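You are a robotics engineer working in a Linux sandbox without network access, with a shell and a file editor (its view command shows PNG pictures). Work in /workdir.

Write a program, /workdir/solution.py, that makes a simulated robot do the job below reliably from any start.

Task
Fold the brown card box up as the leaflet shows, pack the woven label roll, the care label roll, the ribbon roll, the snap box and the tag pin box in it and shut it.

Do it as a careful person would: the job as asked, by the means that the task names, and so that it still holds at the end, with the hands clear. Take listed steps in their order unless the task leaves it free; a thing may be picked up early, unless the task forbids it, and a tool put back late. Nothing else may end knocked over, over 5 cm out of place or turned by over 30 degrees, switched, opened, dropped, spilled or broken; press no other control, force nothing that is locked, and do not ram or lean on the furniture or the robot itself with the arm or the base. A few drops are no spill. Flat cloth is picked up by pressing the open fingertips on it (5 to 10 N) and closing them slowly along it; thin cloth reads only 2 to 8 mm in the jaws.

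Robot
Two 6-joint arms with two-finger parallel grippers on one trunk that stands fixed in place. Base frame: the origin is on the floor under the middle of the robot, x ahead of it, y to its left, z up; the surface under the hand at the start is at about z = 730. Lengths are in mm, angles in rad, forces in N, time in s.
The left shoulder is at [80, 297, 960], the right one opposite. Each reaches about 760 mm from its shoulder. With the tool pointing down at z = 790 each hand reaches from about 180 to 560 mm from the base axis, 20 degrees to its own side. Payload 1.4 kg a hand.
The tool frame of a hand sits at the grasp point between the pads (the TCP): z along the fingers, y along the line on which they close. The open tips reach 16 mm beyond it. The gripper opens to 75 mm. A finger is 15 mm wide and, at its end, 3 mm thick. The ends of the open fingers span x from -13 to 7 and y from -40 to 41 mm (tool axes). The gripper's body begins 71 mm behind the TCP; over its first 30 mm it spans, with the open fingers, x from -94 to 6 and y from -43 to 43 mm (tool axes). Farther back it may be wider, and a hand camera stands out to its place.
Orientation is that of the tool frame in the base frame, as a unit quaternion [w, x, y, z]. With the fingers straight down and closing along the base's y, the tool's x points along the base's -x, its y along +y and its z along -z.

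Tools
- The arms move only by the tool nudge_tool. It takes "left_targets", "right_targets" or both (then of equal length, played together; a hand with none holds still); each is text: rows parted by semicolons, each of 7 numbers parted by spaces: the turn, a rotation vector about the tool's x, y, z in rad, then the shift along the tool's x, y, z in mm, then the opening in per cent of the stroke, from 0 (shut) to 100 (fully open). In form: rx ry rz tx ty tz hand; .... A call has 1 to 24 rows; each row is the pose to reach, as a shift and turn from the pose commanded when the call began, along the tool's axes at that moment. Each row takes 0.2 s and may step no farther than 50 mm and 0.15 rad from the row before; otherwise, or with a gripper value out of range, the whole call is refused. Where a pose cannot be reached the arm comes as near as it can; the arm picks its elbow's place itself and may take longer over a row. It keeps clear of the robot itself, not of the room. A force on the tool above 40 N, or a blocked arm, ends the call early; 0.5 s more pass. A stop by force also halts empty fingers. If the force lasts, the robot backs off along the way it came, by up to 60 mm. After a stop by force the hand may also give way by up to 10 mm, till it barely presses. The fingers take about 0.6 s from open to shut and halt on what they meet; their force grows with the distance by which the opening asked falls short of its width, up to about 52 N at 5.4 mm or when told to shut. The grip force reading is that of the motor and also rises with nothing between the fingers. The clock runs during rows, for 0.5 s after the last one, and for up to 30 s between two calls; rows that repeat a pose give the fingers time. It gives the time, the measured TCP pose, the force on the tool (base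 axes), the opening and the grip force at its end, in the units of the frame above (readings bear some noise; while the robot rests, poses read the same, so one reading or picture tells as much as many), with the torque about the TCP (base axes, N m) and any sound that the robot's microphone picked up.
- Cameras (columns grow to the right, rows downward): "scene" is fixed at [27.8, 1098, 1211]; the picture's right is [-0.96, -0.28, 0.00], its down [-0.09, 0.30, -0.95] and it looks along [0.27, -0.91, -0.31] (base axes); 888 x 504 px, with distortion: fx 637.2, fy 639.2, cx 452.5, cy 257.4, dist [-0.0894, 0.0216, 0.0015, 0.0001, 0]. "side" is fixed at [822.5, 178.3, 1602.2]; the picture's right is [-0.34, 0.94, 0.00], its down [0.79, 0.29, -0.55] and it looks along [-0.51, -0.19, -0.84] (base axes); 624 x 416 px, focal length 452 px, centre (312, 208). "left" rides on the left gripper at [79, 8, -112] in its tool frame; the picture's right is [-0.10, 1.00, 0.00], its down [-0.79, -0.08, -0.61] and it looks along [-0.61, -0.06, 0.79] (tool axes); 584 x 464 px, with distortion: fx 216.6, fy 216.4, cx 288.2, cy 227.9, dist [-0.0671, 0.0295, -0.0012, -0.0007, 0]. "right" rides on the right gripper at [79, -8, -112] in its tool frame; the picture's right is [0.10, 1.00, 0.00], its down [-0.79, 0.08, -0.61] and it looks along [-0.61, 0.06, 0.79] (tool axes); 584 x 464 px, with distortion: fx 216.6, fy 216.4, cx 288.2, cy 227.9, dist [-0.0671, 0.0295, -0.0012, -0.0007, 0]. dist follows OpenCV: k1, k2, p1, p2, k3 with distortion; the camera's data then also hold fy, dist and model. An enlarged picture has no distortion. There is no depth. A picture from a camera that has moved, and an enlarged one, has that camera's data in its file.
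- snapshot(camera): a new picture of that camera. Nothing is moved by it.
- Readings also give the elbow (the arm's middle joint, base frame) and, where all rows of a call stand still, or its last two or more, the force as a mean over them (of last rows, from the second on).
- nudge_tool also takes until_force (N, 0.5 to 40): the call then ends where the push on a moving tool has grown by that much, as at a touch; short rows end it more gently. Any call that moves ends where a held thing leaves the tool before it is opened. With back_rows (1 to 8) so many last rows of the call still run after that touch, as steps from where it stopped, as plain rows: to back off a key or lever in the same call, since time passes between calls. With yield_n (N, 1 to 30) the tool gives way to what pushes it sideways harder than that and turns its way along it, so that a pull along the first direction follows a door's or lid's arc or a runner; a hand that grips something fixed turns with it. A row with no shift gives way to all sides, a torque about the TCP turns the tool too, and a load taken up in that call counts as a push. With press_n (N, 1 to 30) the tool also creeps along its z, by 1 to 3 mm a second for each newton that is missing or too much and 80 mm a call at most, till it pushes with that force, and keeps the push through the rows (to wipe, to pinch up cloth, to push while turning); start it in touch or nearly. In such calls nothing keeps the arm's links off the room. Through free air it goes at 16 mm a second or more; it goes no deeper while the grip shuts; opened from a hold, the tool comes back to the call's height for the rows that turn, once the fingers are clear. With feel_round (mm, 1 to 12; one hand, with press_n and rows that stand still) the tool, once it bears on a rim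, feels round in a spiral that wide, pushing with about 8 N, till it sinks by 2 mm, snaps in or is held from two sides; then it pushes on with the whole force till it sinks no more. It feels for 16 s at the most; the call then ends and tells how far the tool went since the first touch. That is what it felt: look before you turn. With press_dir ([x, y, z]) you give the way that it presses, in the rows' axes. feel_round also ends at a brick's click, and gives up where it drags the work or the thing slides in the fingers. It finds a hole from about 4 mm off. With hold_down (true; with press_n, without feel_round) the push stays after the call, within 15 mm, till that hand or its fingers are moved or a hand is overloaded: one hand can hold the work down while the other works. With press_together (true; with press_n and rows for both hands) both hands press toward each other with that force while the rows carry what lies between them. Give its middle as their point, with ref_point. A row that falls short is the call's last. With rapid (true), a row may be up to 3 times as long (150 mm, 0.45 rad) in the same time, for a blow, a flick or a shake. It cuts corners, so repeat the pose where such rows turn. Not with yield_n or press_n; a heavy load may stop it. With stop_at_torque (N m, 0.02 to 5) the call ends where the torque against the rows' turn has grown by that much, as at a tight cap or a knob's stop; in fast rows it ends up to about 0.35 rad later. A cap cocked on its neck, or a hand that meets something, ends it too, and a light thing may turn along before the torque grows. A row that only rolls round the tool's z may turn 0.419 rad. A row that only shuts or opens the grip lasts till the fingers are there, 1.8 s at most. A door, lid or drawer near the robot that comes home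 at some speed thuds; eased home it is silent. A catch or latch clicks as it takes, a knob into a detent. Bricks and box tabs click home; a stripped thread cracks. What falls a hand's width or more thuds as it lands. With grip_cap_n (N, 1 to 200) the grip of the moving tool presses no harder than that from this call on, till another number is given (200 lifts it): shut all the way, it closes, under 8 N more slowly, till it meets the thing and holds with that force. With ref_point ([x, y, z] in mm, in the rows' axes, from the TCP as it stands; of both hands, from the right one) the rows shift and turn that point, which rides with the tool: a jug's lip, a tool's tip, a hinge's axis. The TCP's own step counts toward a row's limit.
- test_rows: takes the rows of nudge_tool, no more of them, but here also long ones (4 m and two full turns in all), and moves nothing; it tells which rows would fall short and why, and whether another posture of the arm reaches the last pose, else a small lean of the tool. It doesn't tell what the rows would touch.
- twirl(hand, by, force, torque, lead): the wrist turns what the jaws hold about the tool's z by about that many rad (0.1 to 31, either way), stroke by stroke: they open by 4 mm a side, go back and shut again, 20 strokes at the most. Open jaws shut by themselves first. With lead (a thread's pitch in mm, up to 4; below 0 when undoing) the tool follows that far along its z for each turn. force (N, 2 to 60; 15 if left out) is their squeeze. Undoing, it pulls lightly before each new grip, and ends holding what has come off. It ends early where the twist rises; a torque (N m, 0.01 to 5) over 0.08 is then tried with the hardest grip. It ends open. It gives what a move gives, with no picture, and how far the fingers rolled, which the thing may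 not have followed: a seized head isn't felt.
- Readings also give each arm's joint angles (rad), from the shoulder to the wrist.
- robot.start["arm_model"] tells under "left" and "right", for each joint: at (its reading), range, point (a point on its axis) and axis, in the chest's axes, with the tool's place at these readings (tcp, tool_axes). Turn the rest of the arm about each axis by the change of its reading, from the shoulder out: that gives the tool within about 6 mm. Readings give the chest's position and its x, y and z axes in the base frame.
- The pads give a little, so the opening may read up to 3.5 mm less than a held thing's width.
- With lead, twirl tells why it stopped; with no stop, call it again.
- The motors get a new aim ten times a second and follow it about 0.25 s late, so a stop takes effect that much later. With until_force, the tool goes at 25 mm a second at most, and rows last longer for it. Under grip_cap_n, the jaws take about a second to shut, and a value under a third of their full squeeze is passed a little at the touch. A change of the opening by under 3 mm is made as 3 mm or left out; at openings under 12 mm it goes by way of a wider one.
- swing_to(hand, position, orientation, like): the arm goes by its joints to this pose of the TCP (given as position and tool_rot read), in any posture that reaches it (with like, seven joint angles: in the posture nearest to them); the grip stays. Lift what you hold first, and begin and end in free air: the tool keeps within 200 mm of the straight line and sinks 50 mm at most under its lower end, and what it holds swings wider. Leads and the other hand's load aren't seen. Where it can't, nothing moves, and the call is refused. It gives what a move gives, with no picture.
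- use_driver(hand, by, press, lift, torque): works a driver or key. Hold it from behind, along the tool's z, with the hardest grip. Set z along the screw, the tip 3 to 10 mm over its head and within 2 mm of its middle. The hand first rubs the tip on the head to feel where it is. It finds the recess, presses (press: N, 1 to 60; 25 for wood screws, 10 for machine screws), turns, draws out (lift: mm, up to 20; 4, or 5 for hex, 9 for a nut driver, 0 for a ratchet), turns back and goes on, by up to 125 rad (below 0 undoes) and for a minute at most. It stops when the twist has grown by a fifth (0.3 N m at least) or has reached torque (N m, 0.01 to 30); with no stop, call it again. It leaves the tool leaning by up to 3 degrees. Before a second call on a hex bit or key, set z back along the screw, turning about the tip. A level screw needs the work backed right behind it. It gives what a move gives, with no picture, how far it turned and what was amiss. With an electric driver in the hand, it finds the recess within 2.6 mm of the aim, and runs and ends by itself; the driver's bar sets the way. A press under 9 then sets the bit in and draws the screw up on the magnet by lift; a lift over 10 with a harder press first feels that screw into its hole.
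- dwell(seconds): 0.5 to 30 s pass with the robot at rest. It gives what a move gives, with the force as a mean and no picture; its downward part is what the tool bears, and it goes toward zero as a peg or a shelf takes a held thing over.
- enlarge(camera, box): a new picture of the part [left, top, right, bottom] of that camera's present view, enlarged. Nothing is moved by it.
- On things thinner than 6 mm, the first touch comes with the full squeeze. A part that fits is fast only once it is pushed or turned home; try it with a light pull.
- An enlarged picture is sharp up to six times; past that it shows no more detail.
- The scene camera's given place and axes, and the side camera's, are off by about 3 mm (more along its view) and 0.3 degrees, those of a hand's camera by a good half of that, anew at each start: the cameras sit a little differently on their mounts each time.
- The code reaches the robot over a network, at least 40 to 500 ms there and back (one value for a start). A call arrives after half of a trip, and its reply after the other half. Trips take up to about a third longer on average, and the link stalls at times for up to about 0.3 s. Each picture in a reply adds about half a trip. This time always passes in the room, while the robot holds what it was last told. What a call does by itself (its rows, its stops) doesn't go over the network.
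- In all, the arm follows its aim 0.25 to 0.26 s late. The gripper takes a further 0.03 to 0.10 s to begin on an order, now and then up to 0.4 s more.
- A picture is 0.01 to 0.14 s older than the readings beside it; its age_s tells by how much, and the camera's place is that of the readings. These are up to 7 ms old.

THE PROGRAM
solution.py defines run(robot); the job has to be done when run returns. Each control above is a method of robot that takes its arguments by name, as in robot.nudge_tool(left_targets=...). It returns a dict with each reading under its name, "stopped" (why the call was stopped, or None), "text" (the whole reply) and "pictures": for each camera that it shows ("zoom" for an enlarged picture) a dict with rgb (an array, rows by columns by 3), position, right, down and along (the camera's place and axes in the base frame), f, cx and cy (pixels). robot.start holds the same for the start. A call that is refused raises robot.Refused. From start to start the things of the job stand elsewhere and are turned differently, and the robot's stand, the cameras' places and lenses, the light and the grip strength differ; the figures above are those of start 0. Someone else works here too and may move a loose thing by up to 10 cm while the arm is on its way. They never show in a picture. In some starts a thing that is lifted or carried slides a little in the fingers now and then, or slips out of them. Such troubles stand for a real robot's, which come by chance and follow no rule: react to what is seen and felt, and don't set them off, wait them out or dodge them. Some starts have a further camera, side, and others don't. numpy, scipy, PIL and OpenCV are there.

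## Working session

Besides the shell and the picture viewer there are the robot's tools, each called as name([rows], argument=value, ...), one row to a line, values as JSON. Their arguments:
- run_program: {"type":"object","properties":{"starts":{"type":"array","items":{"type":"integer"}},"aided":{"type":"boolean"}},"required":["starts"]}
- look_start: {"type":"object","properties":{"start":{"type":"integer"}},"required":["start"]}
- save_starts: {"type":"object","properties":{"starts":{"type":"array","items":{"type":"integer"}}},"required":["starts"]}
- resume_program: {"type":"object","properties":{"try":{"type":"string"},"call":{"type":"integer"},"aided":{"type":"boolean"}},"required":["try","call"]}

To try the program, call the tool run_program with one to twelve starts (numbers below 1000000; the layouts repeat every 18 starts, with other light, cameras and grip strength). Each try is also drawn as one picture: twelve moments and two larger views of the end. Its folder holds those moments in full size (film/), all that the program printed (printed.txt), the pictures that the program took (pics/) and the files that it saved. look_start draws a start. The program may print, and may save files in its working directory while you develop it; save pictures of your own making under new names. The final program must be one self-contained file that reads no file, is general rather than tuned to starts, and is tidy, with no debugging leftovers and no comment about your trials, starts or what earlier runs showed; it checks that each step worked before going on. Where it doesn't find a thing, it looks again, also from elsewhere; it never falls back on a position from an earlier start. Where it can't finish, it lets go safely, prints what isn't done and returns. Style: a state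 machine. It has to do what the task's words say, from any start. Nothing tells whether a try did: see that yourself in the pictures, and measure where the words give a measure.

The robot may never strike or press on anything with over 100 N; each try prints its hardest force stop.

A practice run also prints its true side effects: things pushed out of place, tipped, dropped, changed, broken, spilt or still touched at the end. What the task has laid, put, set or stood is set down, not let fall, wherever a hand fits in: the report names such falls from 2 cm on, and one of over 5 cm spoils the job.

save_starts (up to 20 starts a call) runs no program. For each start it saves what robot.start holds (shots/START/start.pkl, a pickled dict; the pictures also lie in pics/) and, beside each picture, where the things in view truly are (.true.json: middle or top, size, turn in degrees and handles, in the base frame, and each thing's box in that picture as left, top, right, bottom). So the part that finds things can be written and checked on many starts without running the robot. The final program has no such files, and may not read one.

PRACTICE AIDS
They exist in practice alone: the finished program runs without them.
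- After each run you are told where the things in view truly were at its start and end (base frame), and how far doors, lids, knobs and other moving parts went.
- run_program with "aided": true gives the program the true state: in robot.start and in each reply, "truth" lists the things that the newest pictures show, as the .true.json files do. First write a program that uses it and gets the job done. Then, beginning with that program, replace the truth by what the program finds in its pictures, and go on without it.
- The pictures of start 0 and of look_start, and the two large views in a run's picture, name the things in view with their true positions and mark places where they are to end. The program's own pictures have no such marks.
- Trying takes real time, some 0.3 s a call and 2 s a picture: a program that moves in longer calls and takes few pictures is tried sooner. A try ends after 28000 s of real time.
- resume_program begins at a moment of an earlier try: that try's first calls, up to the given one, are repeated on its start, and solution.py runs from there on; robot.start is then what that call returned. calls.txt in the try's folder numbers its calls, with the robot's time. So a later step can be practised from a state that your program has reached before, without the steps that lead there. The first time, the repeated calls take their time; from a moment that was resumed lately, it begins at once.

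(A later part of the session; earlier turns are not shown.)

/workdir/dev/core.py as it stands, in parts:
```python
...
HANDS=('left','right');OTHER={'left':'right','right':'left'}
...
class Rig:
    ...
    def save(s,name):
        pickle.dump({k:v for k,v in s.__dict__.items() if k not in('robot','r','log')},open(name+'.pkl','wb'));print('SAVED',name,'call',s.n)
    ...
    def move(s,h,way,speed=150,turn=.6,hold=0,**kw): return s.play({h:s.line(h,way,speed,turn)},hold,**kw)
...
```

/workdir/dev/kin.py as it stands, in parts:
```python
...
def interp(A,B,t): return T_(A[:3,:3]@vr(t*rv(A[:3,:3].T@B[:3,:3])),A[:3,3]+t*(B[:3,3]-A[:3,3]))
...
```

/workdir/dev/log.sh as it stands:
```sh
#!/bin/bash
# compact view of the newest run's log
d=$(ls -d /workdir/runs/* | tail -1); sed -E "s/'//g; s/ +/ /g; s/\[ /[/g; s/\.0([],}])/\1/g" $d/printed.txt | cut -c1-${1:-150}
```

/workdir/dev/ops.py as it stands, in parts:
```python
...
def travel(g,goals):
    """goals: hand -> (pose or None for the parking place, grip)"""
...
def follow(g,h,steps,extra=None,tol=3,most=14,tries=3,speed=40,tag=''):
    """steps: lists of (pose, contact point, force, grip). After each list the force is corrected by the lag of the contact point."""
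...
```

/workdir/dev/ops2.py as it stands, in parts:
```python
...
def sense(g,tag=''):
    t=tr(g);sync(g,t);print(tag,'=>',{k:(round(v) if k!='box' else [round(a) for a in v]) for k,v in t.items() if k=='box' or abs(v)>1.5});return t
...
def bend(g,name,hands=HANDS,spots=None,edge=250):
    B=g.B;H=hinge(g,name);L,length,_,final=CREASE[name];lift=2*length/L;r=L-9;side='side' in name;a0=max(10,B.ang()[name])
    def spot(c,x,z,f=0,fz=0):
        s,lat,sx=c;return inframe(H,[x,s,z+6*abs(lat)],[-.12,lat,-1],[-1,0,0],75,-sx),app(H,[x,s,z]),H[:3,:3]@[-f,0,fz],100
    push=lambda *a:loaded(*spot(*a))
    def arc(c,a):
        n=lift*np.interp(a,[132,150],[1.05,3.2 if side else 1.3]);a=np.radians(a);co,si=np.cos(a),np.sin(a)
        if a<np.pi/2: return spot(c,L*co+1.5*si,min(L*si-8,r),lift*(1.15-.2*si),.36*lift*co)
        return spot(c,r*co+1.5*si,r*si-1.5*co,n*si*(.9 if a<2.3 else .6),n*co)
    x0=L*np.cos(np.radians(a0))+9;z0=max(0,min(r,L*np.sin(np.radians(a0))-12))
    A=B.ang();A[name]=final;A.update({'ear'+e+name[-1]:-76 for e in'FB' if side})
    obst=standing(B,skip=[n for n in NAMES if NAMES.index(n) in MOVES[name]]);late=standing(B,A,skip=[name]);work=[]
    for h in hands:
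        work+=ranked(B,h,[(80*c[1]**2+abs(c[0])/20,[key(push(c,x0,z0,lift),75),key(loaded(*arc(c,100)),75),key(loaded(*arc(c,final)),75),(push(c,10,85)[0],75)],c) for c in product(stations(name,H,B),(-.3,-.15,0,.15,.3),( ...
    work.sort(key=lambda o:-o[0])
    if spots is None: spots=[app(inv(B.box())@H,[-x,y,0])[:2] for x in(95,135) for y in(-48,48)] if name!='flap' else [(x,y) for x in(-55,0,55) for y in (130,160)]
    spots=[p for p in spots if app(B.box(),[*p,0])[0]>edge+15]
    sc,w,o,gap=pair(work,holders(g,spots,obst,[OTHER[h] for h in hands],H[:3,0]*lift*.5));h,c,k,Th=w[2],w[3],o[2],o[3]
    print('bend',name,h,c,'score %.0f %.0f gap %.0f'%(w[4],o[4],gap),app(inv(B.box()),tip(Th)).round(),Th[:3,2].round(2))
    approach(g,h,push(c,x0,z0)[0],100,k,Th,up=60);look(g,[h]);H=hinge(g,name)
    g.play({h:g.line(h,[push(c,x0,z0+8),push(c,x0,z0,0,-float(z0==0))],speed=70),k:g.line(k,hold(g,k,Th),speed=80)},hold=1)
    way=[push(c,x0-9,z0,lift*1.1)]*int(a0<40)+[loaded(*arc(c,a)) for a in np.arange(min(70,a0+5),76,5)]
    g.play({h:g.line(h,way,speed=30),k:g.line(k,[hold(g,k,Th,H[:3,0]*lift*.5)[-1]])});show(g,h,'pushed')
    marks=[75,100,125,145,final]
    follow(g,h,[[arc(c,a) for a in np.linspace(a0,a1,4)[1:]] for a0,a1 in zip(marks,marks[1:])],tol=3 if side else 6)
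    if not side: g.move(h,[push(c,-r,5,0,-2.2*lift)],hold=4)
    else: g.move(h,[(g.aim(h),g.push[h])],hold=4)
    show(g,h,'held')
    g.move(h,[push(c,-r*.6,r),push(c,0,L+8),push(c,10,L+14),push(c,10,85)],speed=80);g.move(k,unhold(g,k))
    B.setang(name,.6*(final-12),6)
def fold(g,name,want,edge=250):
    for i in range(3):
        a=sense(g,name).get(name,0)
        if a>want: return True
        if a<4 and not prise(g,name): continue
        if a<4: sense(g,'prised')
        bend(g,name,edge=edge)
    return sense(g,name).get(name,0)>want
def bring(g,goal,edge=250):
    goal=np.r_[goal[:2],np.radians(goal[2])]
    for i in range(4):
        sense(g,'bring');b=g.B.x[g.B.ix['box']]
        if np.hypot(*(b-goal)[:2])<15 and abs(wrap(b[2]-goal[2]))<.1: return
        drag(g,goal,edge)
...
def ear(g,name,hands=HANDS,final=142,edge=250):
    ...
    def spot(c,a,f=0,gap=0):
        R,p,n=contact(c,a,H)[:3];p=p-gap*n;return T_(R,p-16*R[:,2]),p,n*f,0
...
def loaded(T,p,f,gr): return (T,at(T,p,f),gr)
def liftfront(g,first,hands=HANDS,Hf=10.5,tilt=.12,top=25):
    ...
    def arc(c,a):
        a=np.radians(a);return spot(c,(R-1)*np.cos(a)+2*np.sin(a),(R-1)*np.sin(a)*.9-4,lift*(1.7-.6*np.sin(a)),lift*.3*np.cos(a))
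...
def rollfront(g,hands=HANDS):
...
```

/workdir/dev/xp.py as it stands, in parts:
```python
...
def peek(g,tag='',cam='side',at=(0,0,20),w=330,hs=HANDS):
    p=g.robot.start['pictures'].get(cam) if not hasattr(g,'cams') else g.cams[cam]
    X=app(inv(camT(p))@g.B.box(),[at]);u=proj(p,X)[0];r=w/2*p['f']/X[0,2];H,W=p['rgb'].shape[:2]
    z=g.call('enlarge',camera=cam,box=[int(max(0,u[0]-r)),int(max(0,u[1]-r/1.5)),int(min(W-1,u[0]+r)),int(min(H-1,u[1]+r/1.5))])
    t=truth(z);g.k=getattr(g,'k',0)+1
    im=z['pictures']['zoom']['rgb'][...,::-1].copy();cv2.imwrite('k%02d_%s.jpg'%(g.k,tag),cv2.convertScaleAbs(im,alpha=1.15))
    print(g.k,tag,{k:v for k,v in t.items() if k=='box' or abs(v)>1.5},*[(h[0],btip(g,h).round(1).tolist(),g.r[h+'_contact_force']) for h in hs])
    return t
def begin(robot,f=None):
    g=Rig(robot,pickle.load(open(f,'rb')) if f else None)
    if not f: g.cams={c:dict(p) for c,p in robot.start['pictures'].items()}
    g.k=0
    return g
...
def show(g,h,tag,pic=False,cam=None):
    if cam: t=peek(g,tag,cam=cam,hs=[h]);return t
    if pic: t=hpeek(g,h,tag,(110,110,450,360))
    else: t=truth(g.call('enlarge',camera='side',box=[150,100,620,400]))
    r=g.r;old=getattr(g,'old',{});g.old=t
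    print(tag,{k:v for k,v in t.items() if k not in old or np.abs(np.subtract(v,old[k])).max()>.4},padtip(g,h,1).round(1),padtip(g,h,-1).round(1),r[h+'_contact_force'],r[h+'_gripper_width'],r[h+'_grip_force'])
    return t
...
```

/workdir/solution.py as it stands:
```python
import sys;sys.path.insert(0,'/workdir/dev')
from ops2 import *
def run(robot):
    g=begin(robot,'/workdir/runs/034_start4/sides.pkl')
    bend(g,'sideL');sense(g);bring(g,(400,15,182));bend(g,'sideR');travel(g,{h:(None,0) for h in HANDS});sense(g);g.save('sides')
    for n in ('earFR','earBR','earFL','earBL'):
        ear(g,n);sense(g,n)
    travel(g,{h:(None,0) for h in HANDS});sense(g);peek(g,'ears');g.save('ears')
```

View /workdir/runs/043_start4/film.png

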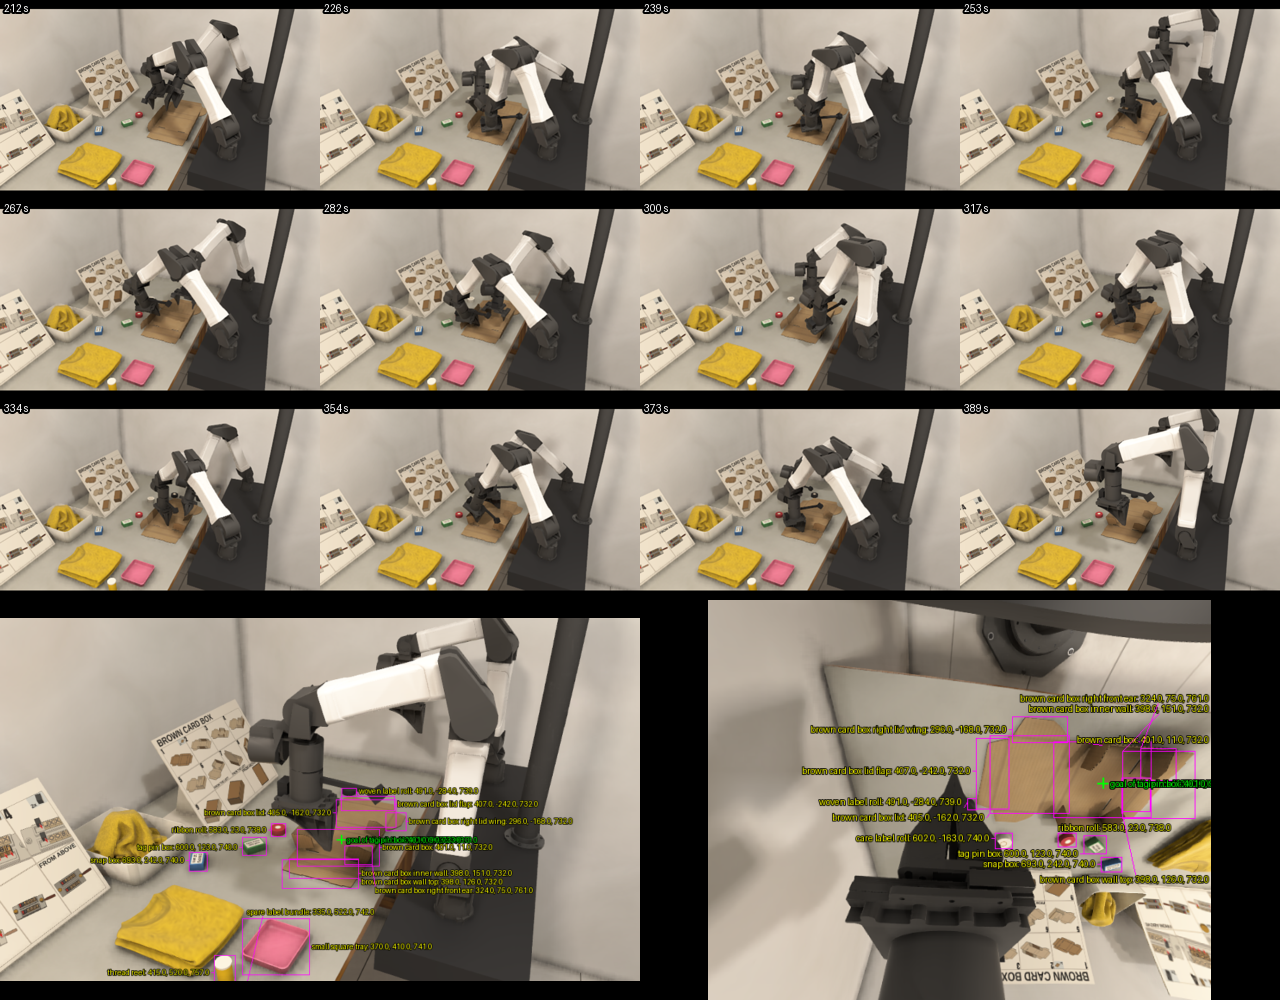

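```bash
cd /workdir
python3 - <<'E'
s=open('dev/ops2.py').read()
s=s.replace("""        n=lift*np.interp(a,[132,150],[1.05,3.2 if side else 1.3]);a=np.radians(a);co,si=np.cos(a),np.sin(a)
        if a<np.pi/2: return spot(c,L*co+1.5*si,min(L*si-8,r),lift*(1.15-.2*si),.36*lift*co)
""","""        m=lift*(1 if a0<25 else np.clip((a-a0+5)/(a0*.67+10),.1,1));n=m*np.interp(a,[135,150],[1.05,3.2 if side else 1.3]);a=np.radians(a);co,si=np.cos(a),np.sin(a)
        if a<np.pi/2: return spot(c,L*co+1.5*si,min(L*si-8,r-4),m*(1.15-.2*si),.36*m*co)
""")
s=s.replace("""    marks=[75,100,125,145,final]
    follow(g,h,[[arc(c,a) for a in np.linspace(a0,a1,4)[1:]] for a0,a1 in zip(marks,marks[1:])],tol=3 if side else 6)
    if not side: g.move(h,[push(c,-r,5,0,-2.2*lift)],hold=4)
    else: g.move(h,[(g.aim(h),g.push[h])],hold=4)
""","""    marks=[75,100,120,138]+[final]*(not side)
    e,ex=follow(g,h,[[arc(c,a) for a in np.linspace(a0,a1,4)[1:]] for a0,a1 in zip(marks,marks[1:])],tol=5)
    if not side: g.move(h,[push(c,-r,5,0,-2.2*lift)],hold=4)
    else:
        T,p,f,gr=arc(c,final);T0,p0,f0,_=arc(c,145);g.move(h,[loaded(T0,p0,f0*[0,0,1]+ex*[1,1,0]-2*H[:3,0],gr),loaded(T,p,ex*[1,1,0]-2*H[:3,0]-21*UP,gr)],speed=20,hold=5)
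""")
s=s.replace("z0=max(0,min(r,L*np.sin(np.radians(a0))-12))","z0=max(0,min(r-4,L*np.sin(np.radians(a0))-12))")
open('dev/ops2.py','w').write(s)
E
cat runs/034_start4/solution.py 2>/dev/null | head; ls runs/034_start4 runs/011_start4; sed -E "s/'//g; s/ +/ /g" runs/041_start4/printed.txt | cut -c1-200
```

```text
import sys;sys.path.insert(0,'/workdir/dev')
from ops2 import *
def run(robot):
    g=begin(robot,'/workdir/runs/011_start4/s0.pkl')
    bring(g,(415,15,188));fold(g,'sideR',55);g.save('a')
    bring(g,(360,15,188));fold(g,'sideL',55);g.save('sides')
runs/011_start4:
calls.txt
film
film.png
k01_touch.jpg
k02_a20.jpg
k03_a40.jpg
k04_a60.jpg
k05_a90.jpg
k06_rel.jpg
k07_a120.jpg
k08_rel.jpg
k09_later.jpg
pics
printed.txt
s0.pkl
solution.py

runs/034_start4:
a.pkl
calls.txt
film
film.png
pics
printed.txt
sides.pkl
solution.py
front left (0, 0, 1) score 25 22 gap 40 [35. 38. 2.] [-0. 0.3 -0.9]
look 0.97 138 box err [ 1.2 -0.5] -0.4 {}
up {box: [369.0, 14.0, 731.0, -178.0, 0], inner: 4.8, top: 39.4, front: 95.0, back: 0.2, sideR: 72.7, earFR: 107.8, earFL: 110.8} [ 0.9 -35.4 73.1] [ 0.3 -83.9 61.8] [-3.6, 3.7, 1.8] 49.8 0.1
over0.0 e[ 0. 3. -1.] F[ 0.1 -2.2 -9.2] {inner: 11.1, top: 53.0, front: 97.8, sideR: 73.3, earFL: 124.9, earFR: 125.6} [ 0.1 -25.7 59.8] [ -0.4 -75. 56.2] [-2.2, 4.3, 9.7] 49.5 0.1
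over1.0 e[ 1. -1. -15.] F[ 0.2 -0.8 -16.3] {inner: 14.7, top: 54.5, sideR: 75.0, earFL: 127.8, earFR: 128.7} [ 0.5 -26. 55.8] [ 0.2 -75.8 55.2] [-0.4, 2.6, 19.0] 49.8 0.0
over1.1 e[ -0. -0. -13.] F[ 0.2 -1.8 -20.9] {top: 55.7, inner: 16.1, sideR: 76.0, earFL: 129.3, earFR: 130.3} [ -0. -25.7 53.9] [ -0.2 -75.2 53.3] [-0.4, 2.6, 22.6] 49.5 0.1
down0.0 e[ 3. 5. -24.] F[ 0.6 -1.3 -24. ] {inner: 19.4, top: 56.6, front: 97.1, sideR: 77.7, earFL: 131.7, earFR: 132.5} [ 3.1 -28.1 45.8] [ 3.1 -64.7 44.9] [-1.0, 3.9, 33.3] 36.6 0.1
down0.1 e[ 3. 7. -23.] F[ 1.1 -1.4 -24. ] {inner: 21.3, sideR: 78.5, earFL: 132.8, earFR: 133.4} [ 2.8 -28. 44.8] [ 2.7 -61.3 43.8] [-1.7, 4.4, 34.1] 33.3 0.1
down0.2 e[ 2. 6. -23.] F[ 1.6 -1.7 -24. ] {inner: 22.5, sideR: 79.3, earFL: 133.8, earFR: 134.1} [ 2.4 -28.4 44.1] [ 2.4 -61.6 43.1] [-2.5, 3.8, 34.0] 33.3 0.1
shut {inner: 16.4, top: 66.3, front: 94.0, sideR: 82.1, earFL: 131.5, earFR: 130.9} [ -4. -44.8 49.7] [ -4. -44.8 49.7] [0.7, -3.8, 14.3] 0.0 38.2
219.0, -195.9, 1162.0]
left joints allow a turn about the tools z of: [2.618, -1.396]
chest position: [-0.3, -0.1, 960.0]
chest axes: [[1.0, 0.0, 0.0005], [0.0, 1.0, 0.0001], [-0.0005, -0.0001, 1.0]]
front => {box: [369, 14, 731, -178, 0], inner: 9, top: 40, earBR: 78, front: 56, sideR: 78, earFL: 80, earFR: 80, earBL: 78}
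4 front {box: [369.0, 14.0, 731.0, -178.0, 0], inner: 9.0, top: 40.0, earFR: 79.7} (l, [70.5, -333.4, 219.9], [2.1, 0.6, 0.7]) (r, [96.9, 349.2, 218.6], [-0.8, 0.0, -2.4])
SAVED rolled call 289
```

```bash
cd /workdir && cat > solution.py <<'E'
import sys;sys.path.insert(0,'/workdir/dev')
from ops2 import *
def run(robot):
    g=begin(robot,'/workdir/runs/011_start4/s0.pkl')
    bring(g,(415,15,184));fold(g,'sideR',55)
    bring(g,(362,15,184));fold(g,'sideL',55);bring(g,(400,15,182));g.save('sides')
    for n in ('earFR','earBR','earFL','earBL'):
        ear(g,n);sense(g,n)
    travel(g,{h:(None,0) for h in HANDS});sense(g);peek(g,'ears');g.save('ears')
E
python3 dev/dry.py 4 | tail -3
```

```text
earFL left [-0.6  0.6 -0.5] [ 0.2 -0.5 -0.9] 0.4 0.39 score 8 25 25 gap 62 [ -0. 150.   2.] [ 0.  0. -1.]
earBL right [-0.7  0.7  0.1] [ 0.4  0.6 -0.8] 0 0.42 score 7 25 25 gap 45 [ -0. -95.   2.] [ 0. -0. -1.]
dry ok
```

resume_program(try="011_start4", call=15, aided=true)

```text
start 4: the program ran to its end; ended at 285 s after 175 calls; force stops 0; side effects: none; picture: runs/044_start4/film.png
truly, at the start (base frame, mm): brown card box middle [379.0, 28.0, 731.0], turned 177.0 degrees; woven label roll middle [491.0, -284.0, 739.0], turned 12.0 degrees; brown card box inside top [379.0, 26.0, 733.0], turned 177.0 degrees; care label roll middle [602.0, -163.0, 740.0], turned -83.0 degrees; ribbon roll middle [576.0, 24.0, 738.0], turned -171.0 degrees; snap box middle [693.0, 242.0, 740.0], turned 122.0 degrees; tag pin box middle [600.0, 123.0, 740.0], turned -125.0 degrees; brown card box wall top middle [384.0, 143.0, 731.0], turned to -0.0 degrees (shut 90.0, open 0.0); brown card box inner wall middle [386.0, 168.0, 731.0], turned to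 0.0 degrees (shut 90.0, open 0.0); brown card box front wall middle [383.0, 117.0, 731.0], turned to -0.0 degrees (shut 90.0, open 0.0); brown card box right front ear middle [264.0, 125.0, 731.0], turned to -0.0 degrees (shut 90.0, open 0.0); brown card box left front ear middle [502.0, 114.0, 731.0], turned to -0.0 degrees (shut 90.0, open 0.0); brown card box right side middle [260.0, 33.0, 731.0], turned to 0.0 degrees (shut 90.0, open 0.0); brown card box left side middle [498.0, 22.0, 731.0], turned to 0.0 degrees (shut 90.0, open 0.0); brown card box back wall middle [375.0, -62.0, 731.0], turned to -0.0 degrees (shut 90.0, open 0.0); brown card box right back ear middle [256.0, -56.0, 731.0], turned to 0.0 degrees (shut 90.0, open 0.0)
truly, at the end (base frame, mm): brown card box middle [400.0, 12.0, 732.0], turned -179.0 degrees; woven label roll middle [491.0, -284.0, 739.0], turned 12.0 degrees; brown card box inside top [400.0, 10.0, 733.0], turned -179.0 degrees; care label roll middle [602.0, -163.0, 740.0], turned -83.0 degrees; ribbon roll middle [578.0, 23.0, 738.0], turned -172.0 degrees; snap box middle [693.0, 242.0, 740.0], turned 122.0 degrees; tag pin box middle [600.0, 123.0, 740.0], turned -125.0 degrees; small square tray middle [370.0, 410.0, 741.0], turned -90.0 degrees; brown card box lid flap middle [405.0, -241.0, 732.0], turned to 0.0 degrees (shut 90.0, open 0.0); brown card box right lid wing middle [295.0, -166.0, 732.0], turned to 0.1 degrees (shut 90.0, open 0.0); spare label bundle middle [335.0, 522.0, 742.0], turned -84.0 degrees; thread reel middle [415.0, 520.0, 757.0], turned 90.0 degrees; brown card box lid middle [404.0, -161.0, 732.0], turned to 0.0 degrees (shut 90.0, open 0.0); brown card box inner wall middle [397.0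, 153.0, 732.0], turned to -0.0 degrees (shut 90.0, open 0.0); brown card box wall top middle [398.0, 127.0, 732.0], turned to 0.6 degrees (shut 90.0, open 0.0); brown card box right front ear middle [326.0, 79.0, 759.0], turned to 79.7 degrees (shut 90.0, open 0.0)
truly, parts that move: brown card box wall top turns from 90 (shut) to 0 (open) degrees: -0 at the start, -0 to 0.6 on the way, 0.6 at the end; brown card box inner wall turns from 90 (shut) to 0 (open) degrees: 0 at the start, 0 to 0 on the way, -0 at the end; brown card box front wall turns from 90 (shut) to 0 (open) degrees: -0 at the start, -0.1 to 0.4 on the way, 0.3 at the end; brown card box right front ear turns from 90 (shut) to 0 (open) degrees: -0 at the start, -26.5 to 145.6 on the way, 79.7 at the end; brown card box left front ear turns from 90 (shut) to 0 (open) degrees: -0 at the start, -22.8 to 141 on the way, 76.4 at the end; brown card box right side turns from 90 (shut) to 0 (open) degrees: 0 at the start, 0 to 146.2 on the way, 79.4 at the end; brown card box left side turns from 90 (shut) to 0 (open) degrees: 0 at the start, 0 to 144.8 on the way, 68 at the end; brown card box back wall turns from 90 (shut) to 0 (open) degrees: -0 at the start, -0.7 to 0.5 on the way, -0.2 at the end
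 0.1} [ 66.8 -31.1  14.2] [ 66.8 -31.1  14.2] [-2.1, 2.2, 1.3] 0.0 0.3
earFR => {'box': [400, 12, 732, -179, 0], 'earFR': 80, 'sideR': 79, 'earBL': -9}
earBR right [-0.5  0.9  0. ] [ 0.1  0.1 -1. ] 0 0.48 score 8 22 25 gap 52 [  0. -95.   2.] [ 0. -0. -1.]
look 0.99 156 box err [-2.3 -0.1] -0.2 {}
0.0 e[ 1. -5. -1.] F[-0.1  0.9  0.2] {'box': [400.0, 12.0, 732.0, -179.0, 0], 'earBR': 105.3, 'top': 0.6, 'inner': -0.0, 'earFR': 79.7, 'back': -0.7, 'sideR': 86.1, 'earFL': -8.6} [58.5 58.2 20.4] [58.5 58.2 20.4] [-1.2, -2.9, 0.6] 0.0 39.3
1.0 e[5. 3. 2.] F[-0.7  0.6 -0.4] {'earBR': 141.9, 'sideR': 79.5, 'sideL': 82.8} [73.1 38.4 15.5] [73.1 38.4 15.5] [-1.6, -3.1, 1.2] 0.0 39.5
earBR => {'box': [400, 12, 732, -179, 0], 'earBR': 77, 'earFR': 80, 'earFL': -9, 'sideR': 79}
earFL left [-0.6  0.6 -0.5] [ 0.2 -0.5 -0.9] 0.4 0.39 score 9 25 25 gap 57 [  0. 150.   2.] [ 0.  0. -1.]
look 0.94 127 box err [ 0.8 -0.1] -0.1 {}
0.0 e[-2.  9. -4.] F[ 0.4 -0.8 -0.3] {'lid': 0.1, 'earFL': 112.3, 'back': 0.4, 'sideL': 70.7, 'flap': 0.0, 'earBR': 77.4} [-52.7 -50.7  20.5] [-52.7 -50.7  20.5] [-3.0, 1.9, 0.7] 0.0 0.0
0.1 e[-4.  7. -4.] F[ 0.2  0.  -0.4] {'earFL': 111.3, 'back': -0.1} [-55.  -52.3  20.7] [-55.  -52.3  20.7] [-2.7, 0.8, 0.8] 0.0 0.0
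1.0 e[-3. -6.  1.] F[ 0.6  0.1 -0.1] {'box': [400.0, 12.0, 731.0, -179.0, 0], 'earFL': 140.3, 'sideL': 72.3, 'wingR': 0.1} [-67.6 -35.5  14.1] [-67.6 -35.5  14.1] [-3.0, 2.6, 0.7] 0.0 0.0
earFL => {'box': [400, 12, 732, -179, 0], 'earFL': 76, 'sideL': 73, 'earBR': 77, 'earBL': -9}
earBL right [-0.6 -0.7 -0.5] [ 0.1  0.5 -0.9] 0.4 0.44 score 9 25 25 gap 44 [  0. -95.   2.] [ 0. -0. -1.]
look 0.98 112 box err [-0.4 -0.2] -0.2 {}
0.0 e[ 1. -7.  1.] F[0.1 0.6 0.9] {'box': [400.0, 12.0, 732.0, -179.0, 0], 'earBL': 108.9, 'inner': -0.0, 'back': -0.7, 'earFR': 79.7, 'sideL': 71.3, 'earFL': 76.5} [-59.   53.8  22. ] [-59.   53.8  22. ] [-2.4, -1.6, -0.5] 0.0 39.5
1.0 e[-7.  1. -5.] F[ 0.8  0.4 -0.3] {'earBL': 148.5, 'sideL': 68.1, 'sideR': 79.4} [-78.5  34.9  24.2] [-78.5  34.9  24.2] [-3.7, -3.1, 1.8] 0.0 39.9
1.1 e[-3.  3. -0.] F[ 0.4  0.7 -0.1] {'earBL': 144.4} [-74.4  37.3  19.3] [-74.4  37.3  19.3] [-3.7, -3.0, 1.2] 0.0 39.6
earBL => {'box': [400, 12, 732, -179, 0], 'earBL': 82, 'earFL': 76, 'earFR': 80, 'sideL': 68}
 => {'box': [400, 12, 732, -179, 0], 'earFR': 80}
1 ears {'box': [400.0, 12.0, 732.0, -179.0, 0], 'earFR': 79.7} ('l', [104.0, -330.0, 220.9], [2.2, 0.7, 1.4]) ('r', [121.2, 347.0, 223.1], [2.0, 0.7, 1.3])
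SAVED ears call 190
```

```bash
cd /workdir && dev/log.sh 190 | grep -E "bend|held|^[0-3]\.[0-9]|pushed|side. =>|SAVED" | head -24; grep -n -B1 -A12 "160" runs/030_start4/printed.txt | sed -E "s/'//g; s/ +/ /g" | cut -c1-200 | head -30; cat runs/030_start4/solution.py
```

```text
sideR => {box: [416, 15, 731, 178, 0]}
bend sideR right (25, -0.15, 1) score 25 14 gap 20 [-38. -48. 2.] [-0. -0.5 -0.9]
pushed {box: [415, 13, 731, 179, 0], sideR: 80.7, earFL: 0.2, sideL: 0.3} [29.2 32.5 46.9] [103.7 31.3 38.3] [-6.4, -4.9, 3.3] 75.0 1.6
0.0 e[-9. 7. -0.] F[4.1 0.7 -1.1] {sideR: 109.9} [8.5 32.9 46.5] [82.9 31.2 36.9] [-6.7, -4.5, 0.6] 75.0 2.0
0.1 e[-8. 6. -0.] F[3. 1.6 -1.1] {} [8.7 31.9 46.4] [83.1 30.4 36.9] [-4.6, -3.7, 2.1] 75.0 1.7
1.0 e[1. 2. 1.] F[2.5 1.8 -3. ] {sideR: 116.3} [6.7 28.3 41. ] [80.9 27.2 32.5] [-4.7, -3.9, 3.1] 74.7 0.5
2.0 e[9. -2. 5.] F[2.1 1.2 -4.8] {sideR: 128.9} [4.9 24.7 27.8] [79.3 23.8 21.5] [-4.1, -2.8, 4.6] 74.7 0.8
2.1 e[7. -1. 6.] F[2.7 0.7 -3. ] {sideR: 132.9} [3.4 25.3 27. ] [78.1 24.2 20.5] [-5.6, -3.6, 3.2] 75.0 2.1
2.2 e[7. -1. 6.] F[3.2 0.1 -1.1] {} [2.5 25.4 27. ] [77.2 24.3 20.5] [-6.4, -3.9, 2.4] 75.0 1.2
held {sideR: 146.2, earBR: -26.5, earFR: -26.5} [0.2 25.7 19.3] [74.7 24.7 13.4] [-3.5, 1, 20.6] 74.7 0.2
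sideR => {box: [415, 13, 732, 179, 0], sideR: 83, earBR: -10, earFR: -10}
sideL => {box: [375, 16, 731, -179, 0], sideR: 82, earBR: -10, earFR: -10}
bend sideL left (25, -0.3, 1) score 20 14 gap 19 [38. 48. 2.] [0.2 0.5 -0.9]
pushed {box: [378, 18, 731, -179, 0], sideL: 72.1, earBR: -10.5, lid: -0} [-33.6 -28.8 48. ] [-108. -27.2 39. ] [7.9, -0.1, 1.5] 75.0 0.1
0.0 e[14. -2. 0.] F[-3.6 -0.2 -2.1] {sideL: 117.1} [-3.8 -29.3 49. ] [-77.9 -27.3 37.5] [6.6, -1.6, 1.1] 75.0 0.2
0.1 e[14. -2. 0.] F[-2.1 -0.4 -3.2] {} [-4.1 -29.1 48.8] [-78.2 -27.3 37.4] [4.2, 0.2, 1.2] 75.0 0.0
1.0 e[2. -1. 5.] F[-1.5 -0.2 -3.8] {sideL: 126.6, inner: -0} [-3. -28.4 38.5] [-77.3 -26.1 29. ] [5.6, -1, 3] 75.0 0.1
2.0 e[-5. -1. 3.] F[-1.2 -0.2 -5.7] {sideL: 134.5, earFL: -0.6} [-1.3 -28.4 30.9] [-75.9 -26.1 24. ] [5.7, -1.3, 4.7] 75.0 0.0
2.1 e[-4. -1. 3.] F[-2. -0.2 -4.2] {} [-0.4 -28.4 30.7] [-75.1 -26.3 23.8] [6, -0.4, 3.5] 75.0 0.0
2.2 e[-4. -1. 3.] F[-2.8 -0.2 -2.9] {} [0. -28.5 30.8] [-74.6 -26.3 23.9] [3.8, 0.2, 1.7] 75.0 0.1
held {sideL: 144.8, earFL: -22.8} [5.9 -30.2 23.1] [-68.8 -28.2 16.7] [2.4, 0.5, 17.3] 75.0 0.1
sideL => {box: [378, 19, 731, -179, 0], sideL: 83, earBR: -10, sideR: 82, earFL: -9, earBL: -9}
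SAVED sides call 135
0.0 e[-1. 7. -3.] F[-0.1 -0.7 -0.4] {earFR: 109.4, sideR: 85, inner: 0, flap: 0, wingL: 0.1} [50.4 -53.7 20.3] [50.4 -53.7 20.3] [-1.5, 1.5, 1] 0.0 0.1
7-a150 139 {sideL: 137.7, earFL: -6.2} [-68.8 -34.7 26.5] [ 5.7 -36. 35.1] [2.9, 0.6, 8.0] 75.0 0.2
8:a160 142 {sideL: 138.7, earFL: -8.8} [-70.8 -34. 22.8] [ 3.8 -34.6 30.3] [3.4, 1.4, 8.8] 75.0 0.1
9-a170 142 {} [-74.7 -32.7 19.3] [ 0. -33. 25.2] [1.7, 1.4, 10.4] 75.0 0.0
10-a180 144 {sideL: 137.6, earFL: -7.9} [-80.4 -31.4 14. ] [ -5.5 -31.4 18.2] [1.3, 2.1, 11.6] 75.0 0.1
11-a190 149 {sideL: 137.2, earFL: -6.9, earBL: -6.8} [-83.1 -31.3 10.4] [ -8.2 -31.2 13.8] [0.6, 2.5, 14.7] 75.0 0.0
12-rest {box: [379.0, 29.0, 731.0, 179.0, 0], sideL: 80.6, earFL: -1.1, earBL: -1.2, lid: -0.3} [-108.1 -38. 88.1] [-33.6 -39.2 96.4] [-0.3, -1.0, -1.4] 75.0 0.1
13-SAVED s1 call 42
14-sideR right (35, -0.15, 1) score 16 24 gap 20 [-38. -48. 2.] [ 0.1 -0.6 -0.8]
15-pinch {box: [377.0, 29.0, 731.0, 179.0, 0], wingR: 0.0, earFR: -0.0} [76.4 38.9 -1.3] [148.6 38.3 -3.9] [-8.7, 0.6, 19.1] 72.3 11.0
16-pivot {box: [378.0, 29.0, 731.0, 179.0, 0], sideR: 33.2} [74. 39.6 -0.6] [139. 39.6 19.8] [-6.1, 1.6, 20.1] 68.1 10.0
17-creased {sideR: 11.3} [76.6 36.3 24.5] [151.1 35.1 16. ] [2.7, 3.1, -1.0] 75.0 0.1
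18-pushed {box: [378.0, 28.0, 731.0, 179.0, 0], sideR: 101.4, earFL: -1.1, inner: -0.0} [18.8 42.2 46. ] [93.2 40.7 36.7] [-6.2, -4.5, 1.1] 75.0 0.1
19-140 {sideR: 137.8, earBR: -6.4, earFR: -6.4} [-1.7 42.4 33. ] [72.8 41.3 24.8] [-5.9, -1.9, 7.0] 75.0 0.3
20-a150 140 {box: [379.0, 28.0, 731.0, 179.0, 0], sideR: 140.8, earBR: -12.5, earFR: -12.6} [-2.9 42.4 31. ] [71.6 41.1 23.2] [-5.5, -2.5, 9.1] 75.0 0.0
21:a160 143 {sideR: 143.9, earBR: -20.2, earFR: -20.3} [-3.9 42.1 28.5] [70.8 41.2 21.6] [-6.2, -3.8, 12.9] 75.0 0.4
22-a170 147 {sideR: 146.5, earBR: -27.3, earFR: -27.4} [-4.7 42.2 26.4] [70. 41.1 19.9] [-4.5, -2.3, 14.2] 75.0 0.1
23-a180 151 {sideR: 150.8, earBR: -41.6, earFR: -41.6} [-5. 41.8 23.6] [69.7 40.8 17.5] [-3.0, -2.5, 18.9] 75.0 0.2
24:a190 163 {earBR: -76.2, sideR: 160.3, earFR: -76.2} [-7.6 41.4 17.6] [67.2 40.6 11.1] [-0.8, -0.3, 17.8] 75.0 0.1
25-rest {sideR: 90.4, earBR: -37.3, earFR: -37.3} [30.8 36.8 96.6] [105.2 35.4 87.5] [-0.6, -0.2, -1.9] 75.0 0.1
26-SAVED sides call 69
27-wingL right (np.float64(-30.0), 0, 1) score 14 25 gap 40 [ 42. 125. 2.] [ 0.1 -0.2 -1. ]
28-pinch {box: [380.0, 27.0, 732.0, 179.0, 0], wingL: 0.2, lid: 0.1, earBL: -1.1, flap: 0.5, wingR: 0.0} [-63.7 205.4 -4.3] [-117. 205.6 -7.8] [4.9, -0.5, 19.9] 53.4 13.8
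29-pivot {box: [380.0, 26.0, 732.0, 179.0, 0], wingL: 8.2} [-73.3 206.2 -2. ] [-88.5 206.1 1.5] [1.1, -0.9, 14.2] 15.6 0.0
30-creased {} [-69. 202.7 22.1] [-143.6 202.3 14.6] [-3.2, -1.4, 0.6] 75.0 0.1
31-pushed {box: [381.0, 25.0, 732.0, 178.0, 0], wingL: 71.2, sideR: 90.0} [-20.6 201.6 37.9] [-95.1 201.9 29.2] [7.6, -0.5, 0.0] 75.0 0.1
32-140 {wingL: 85.7} [-10.6 200.1 25. ] [-85.3 201.3 18.4] [7.4, -1.1, 1.9] 75.0 0.2
33-a150 120 {} [ -9.9 200. 21. ] [-84.7 201.3 15. ] [7.4, 0.0, 1.1] 75.0 0.3
34:a160 133 {wingL: 86.8} [ -9.5 200.1 14.8] [-84.4 201.7 9.9] [5.7, -0.2, 3.0] 75.0 0.1
35-a170 152 {wingL: 84.3} [-10.1 200.5 9.9] [-84.9 202.1 5.3] [3.7, -0.2, 4.4] 75.0 0.1
36-a180 -154 {wingL: 83.3} [ -9.7 201.8 1.9] [-84.5 203.4 -2.6] [3.2, 0.9, 4.6] 75.0 0.0
import sys;sys.path.insert(0,'/workdir/dev')
from ops import *
def run(robot):
    g=begin(robot,'/workdir/runs/011_start4/s0.pkl')
    crease(g,'sideL');g.save('s1');crease(g,'sideR');g.save('sides')
    crease(g,'wingL');crease(g,'wingR');crease(g,'flap');g.save('lid')
```

```bash
cd /workdir && python3 - <<'E'
s=open('dev/ops2.py').read()
a=s.index("    marks=[75,100,120,138]");b=s.index("    show(g,h,'held')\n    g.move(h,[push(c,-r*.6")
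s=s[:a]+"""    e,ex=follow(g,h,[[arc(c,a) for a in(83,92,100)]],tol=99);ex=ex*.5;ex-=H[:3,0]*max(0,ex@H[:3,0])
    def over(a):
        T,p,f,gr=arc(c,a);hz=lift*np.interp(a,[100,135,150,final],[.95,.85,.7,.3]);v=np.interp(a,[100,125,138,148,final],[.1*lift,.5*lift,lift,13 if side else 1.3*lift,21 if side else 2*lift])
        return loaded(T,p,ex-hz*H[:3,0]-v*UP,gr)
    g.move(h,[over(a) for a in np.arange(105,136,5)],speed=30);show(g,h,'135')
    g.move(h,[over(a) for a in np.linspace(139,final,6)],speed=30,hold=5)
"""+s[b:]
s=s.replace("min(L*si-8,r-4)","min(L*si-8,r)")
open('dev/ops2.py','w').write(s)
E
cat > solution.py <<'E'
import sys;sys.path.insert(0,'/workdir/dev')
from ops2 import *
def run(robot):
    g=begin(robot,'/workdir/runs/011_start4/s0.pkl')
    bring(g,(415,15,184));fold(g,'sideR',55)
    bring(g,(362,15,184));fold(g,'sideL',55);bring(g,(400,15,182));g.save('sides')
    for n in ('earFR','earBR','earFL','earBL'):
        ear(g,n);sense(g,n)
    travel(g,{h:(None,0) for h in HANDS});sense(g);peek(g,'ears');g.save('ears')
    print('.'*1500)
E
python3 dev/dry.py 4 | tail -1
```

```text
dry ok
```

resume_program(try="011_start4", call=15, aided=true)

```text
start 4: the program ran to its end; ended at 283 s after 163 calls; force stops 0; side effects: none; picture: runs/045_start4/film.png
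truly, at the start (base frame, mm): brown card box middle [379.0, 28.0, 731.0], turned 177.0 degrees; woven label roll middle [491.0, -284.0, 739.0], turned 12.0 degrees; brown card box inside top [379.0, 26.0, 733.0], turned 177.0 degrees; care label roll middle [602.0, -163.0, 740.0], turned -83.0 degrees; ribbon roll middle [576.0, 24.0, 738.0], turned -171.0 degrees; snap box middle [693.0, 242.0, 740.0], turned 122.0 degrees; tag pin box middle [600.0, 123.0, 740.0], turned -125.0 degrees; brown card box wall top middle [384.0, 143.0, 731.0], turned to -0.0 degrees (shut 90.0, open 0.0); brown card box inner wall middle [386.0, 168.0, 731.0], turned to 0.0 degrees (shut 90.0, open 0.0); brown card box front wall middle [383.0, 117.0, 731.0], turned to -0.0 degrees (shut 90.0, open 0.0); brown card box right front ear middle [264.0, 125.0, 731.0], turned to -0.0 degrees (shut 90.0, open 0.0); brown card box left front ear middle [502.0, 114.0, 731.0], turned to -0.0 degrees (shut 90.0, open 0.0); brown card box right side middle [260.0, 33.0, 731.0], turned to 0.0 degrees (shut 90.0, open 0.0); brown card box left side middle [498.0, 22.0, 731.0], turned to 0.0 degrees (shut 90.0, open 0.0); brown card box back wall middle [375.0, -62.0, 731.0], turned to -0.0 degrees (shut 90.0, open 0.0); brown card box right back ear middle [256.0, -56.0, 731.0], turned to 0.0 degrees (shut 90.0, open 0.0)
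truly, at the end (base frame, mm): brown card box middle [398.0, 14.0, 732.0], turned -178.0 degrees; woven label roll middle [491.0, -284.0, 739.0], turned 12.0 degrees; brown card box inside top [398.0, 12.0, 733.0], turned -178.0 degrees; care label roll middle [602.0, -163.0, 740.0], turned -83.0 degrees; ribbon roll middle [582.0, 23.0, 738.0], turned -172.0 degrees; snap box middle [693.0, 242.0, 740.0], turned 122.0 degrees; tag pin box middle [600.0, 123.0, 740.0], turned -125.0 degrees; small square tray middle [370.0, 410.0, 741.0], turned -90.0 degrees; brown card box lid flap middle [406.0, -239.0, 732.0], turned to 0.1 degrees (shut 90.0, open 0.0); spare label bundle middle [335.0, 522.0, 742.0], turned -84.0 degrees; brown card box right lid wing middle [295.0, -165.0, 732.0], turned to 0.2 degrees (shut 90.0, open 0.0); thread reel middle [415.0, 520.0, 757.0], turned 90.0 degrees; brown card box inner wall middle [393.0, 155.0, 732.0], turned to 0.0 degrees (shut 90.0, open 0.0); brown card box lid middle [403.0, -159.0, 732.0], turned to 0.0 degrees (shut 90.0, open 0.0); brown card box wall top middle [394.0, 129.0, 732.0], turned to 0.9 degrees (shut 90.0, open 0.0); brown card box right front ear middle [324.0, 79.0, 758.0], turned to 81.9 degrees (shut 90.0, open 0.0)
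truly, parts that move: brown card box wall top turns from 90 (shut) to 0 (open) degrees: -0 at the start, -0 to 0.9 on the way, 0.9 at the end; brown card box inner wall turns from 90 (shut) to 0 (open) degrees: 0 at the start, 0 to 0 on the way, 0 at the end; brown card box front wall turns from 90 (shut) to 0 (open) degrees: -0 at the start, -0.1 to 0.3 on the way, 0.1 at the end; brown card box right front ear turns from 90 (shut) to 0 (open) degrees: -0 at the start, -77.3 to 150 on the way, 81.9 at the end; brown card box left front ear turns from 90 (shut) to 0 (open) degrees: -0 at the start, -76.7 to 150.6 on the way, 81.4 at the end; brown card box right side turns from 90 (shut) to 0 (open) degrees: 0 at the start, 0 to 160.7 on the way, 81.3 at the end; brown card box left side turns from 90 (shut) to 0 (open) degrees: 0 at the start, 0 to 160.5 on the way, 78.6 at the end; brown card box back wall turns from 90 (shut) to 0 (open) degrees: -0 at the start, -0.8 to 0.3 on the way, -0.2 at the end
. -1.  0.] F[-0.4  0.1  1. ] {'earFL': 144.2} [-67.  -31.1  12.4] [-67.  -31.1  12.4] [-2.8, 1.8, 1.2] 0.0 0.1
earFL => {'box': [398, 14, 732, -178, 0], 'earFL': 81, 'sideL': 81, 'earBR': 80}
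earBL right [-0.7  0.7  0.1] [ 0.4  0.6 -0.8] 0 0.42 score 7 25 25 gap 34 [  0. -95.   2.] [ 0. -0. -1.]
look 0.96 68 box err [-1.1 -2.2] -0.6 {}
0.0 e[-1. -7. -4.] F[-0.3 -0.   0.6] {'earBL': 105.0, 'top': 0.9, 'inner': 0.0, 'earFR': 81.9, 'sideL': 79.6, 'earFL': 81.4} [-58.4  55.   21. ] [-58.4  55.   21. ] [-2.2, -1.2, 0.9] 0.0 39.2
1.0 e[-3.  5.  1.] F[0.7 0.4 0.2] {'earBL': 139.1, 'sideL': 78.6, 'wingL': 0.2} [-73.5  38.2  13.7] [-73.5  38.2  13.7] [-2.7, -2.6, 1.1] 0.0 39.3
earBL => {'box': [398, 14, 732, -178, 0], 'earBL': 76, 'earFL': 81, 'earFR': 82, 'sideL': 79}
 => {'box': [398, 14, 732, -178, 0], 'earFR': 82}
1 ears {'box': [398.0, 14.0, 732.0, -178.0, 0], 'earFR': 81.9} ('l', [96.7, -331.4, 218.1], [2.7, -0.5, 1.7]) ('r', [127.8, 347.8, 221.1], [-0.6, 0.1, -1.1])
SAVED ears call 178
............................................................................................................................................................................................................................................................................................................................................................................................................................................................................................................................................................................................................................................................................................................................................................................................................................................................................................................................................................................................................................................................................................................................................................................................................................................................................................................................................................................................................................................................................................................................................................
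```

```bash
cd /workdir && dev/log.sh 170 | grep -E "bend|held|^135|pushed| =>|SAVED" | head -24
```

```text
bring => {box: [379, 28, 731, 177, 0]}
bring => {box: [411, 18, 731, 178, 0]}
bring => {box: [420, 13, 731, 178, 0]}
bring => {box: [420, 13, 731, 178, 0]}
sideR => {box: [420, 13, 731, 178, 0]}
prised => {box: [418, 13, 731, 178, 0], sideR: 4}
bend sideR right (25, -0.15, 1) score 25 14 gap 20 [-38. -48. 2.] [-0. -0.5 -0.9]
pushed {box: [420, 11, 731, 180, 0], sideR: 74.8, earFL: 0, sideL: 0.3} [32.9 33.9 48. ] [107.4 32.8 39.3] [-5.9, -3.7, 2.1] 75.0 1.8
135 {sideR: 137.1, earBR: -4.6, earFR: -4.6} [-8.3 32.2 38.2] [66. 30.8 27.8] [-6.4, -4.3, 6.5] 75.0 1.4
held {sideR: 160.7, earBR: -77.3, earFR: -77.3} [-14.6 30.7 20.9] [59.2 29.8 11.3] [-0.6, -0.6, 18.7] 74.4 0.1
sideR => {box: [420, 11, 731, 180, 0], sideR: 87, earBR: -38, earFR: -38}
bring => {box: [420, 11, 731, 180, 0], sideR: 87, earBR: -38, earFR: -38}
bring => {box: [373, 15, 731, -179, 0], sideR: 87, earBR: -38, earFR: -38}
sideL => {box: [373, 15, 731, -179, 0], sideR: 87, earBR: -38, earFR: -38}
prised => {box: [374, 15, 731, -179, 0], sideL: 4, sideR: 87}
bend sideL left (25, -0.3, 1) score 22 11 gap 19 [39. 48. 2.] [0.2 0.5 -0.9]
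pushed {box: [374, 16, 731, -178, 0], sideL: 75.1, earBR: -38.1, lid: -0} [-30. -26.6 50.4] [-104.3 -25.3 40.8] [7.2, -1.2, 0.3] 75.0 0.2
135 {sideL: 137.5, earFL: -5.5, inner: 0} [9. -28.4 38.9] [-65.3 -26.1 28.5] [6.5, -0.9, 5] 75.0 0.1
held {sideL: 160.5, earFL: -76.7, earBL: -76.6} [19.3 -30.4 22.5] [-55. -28.4 12.6] [0.9, -0.6, 19.5] 75.0 0.1
sideL => {box: [374, 17, 731, -178, 0], sideL: 88, sideR: 87, earBR: -38, earFL: -38, earBL: -38}
bring => {box: [374, 17, 731, -178, 0], sideL: 88, sideR: 87, earBR: -38, earFL: -38, earBL: -38}
bring => {box: [397, 15, 731, -178, 0], sideL: 87, sideR: 86, earBL: -38, earBR: -38, earFL: -37}
SAVED sides call 125
earFR => {box: [398, 14, 732, -178, 0], earFR: 82, sideR: 83, earBL: -38}
```

```bash
cd /workdir && cat > solution.py <<'E'
import sys;sys.path.insert(0,'/workdir/dev')
from ops2 import *
def run(robot):
    g=begin(robot,'/workdir/runs/045_start4/ears.pkl')
    liftfront(g,True);sense(g,'first');g.save('first');liftfront(g,False);sense(g,'second');g.save('front')
    rollfront(g);sense(g,'rolled')
    travel(g,{h:(None,0) for h in HANDS});sense(g);peek(g,'front');g.save('rolled')
    print(' '*1500)
E
python3 dev/dry.py 4 | tail -4
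```

```text
front left (0, 0, 1) score 25 25 gap 34 [35. 45.  2.] [ 0.  0. -1.]
front left (0, 0, 1) score 25 25 gap 32 [-0. 45.  2.] [ 0.2  0.4 -0.9]
front left (0, 0, 1) score 25 24 gap 31 [-0. 38.  2.] [ 0.2  0.4 -0.9]
dry ok
```

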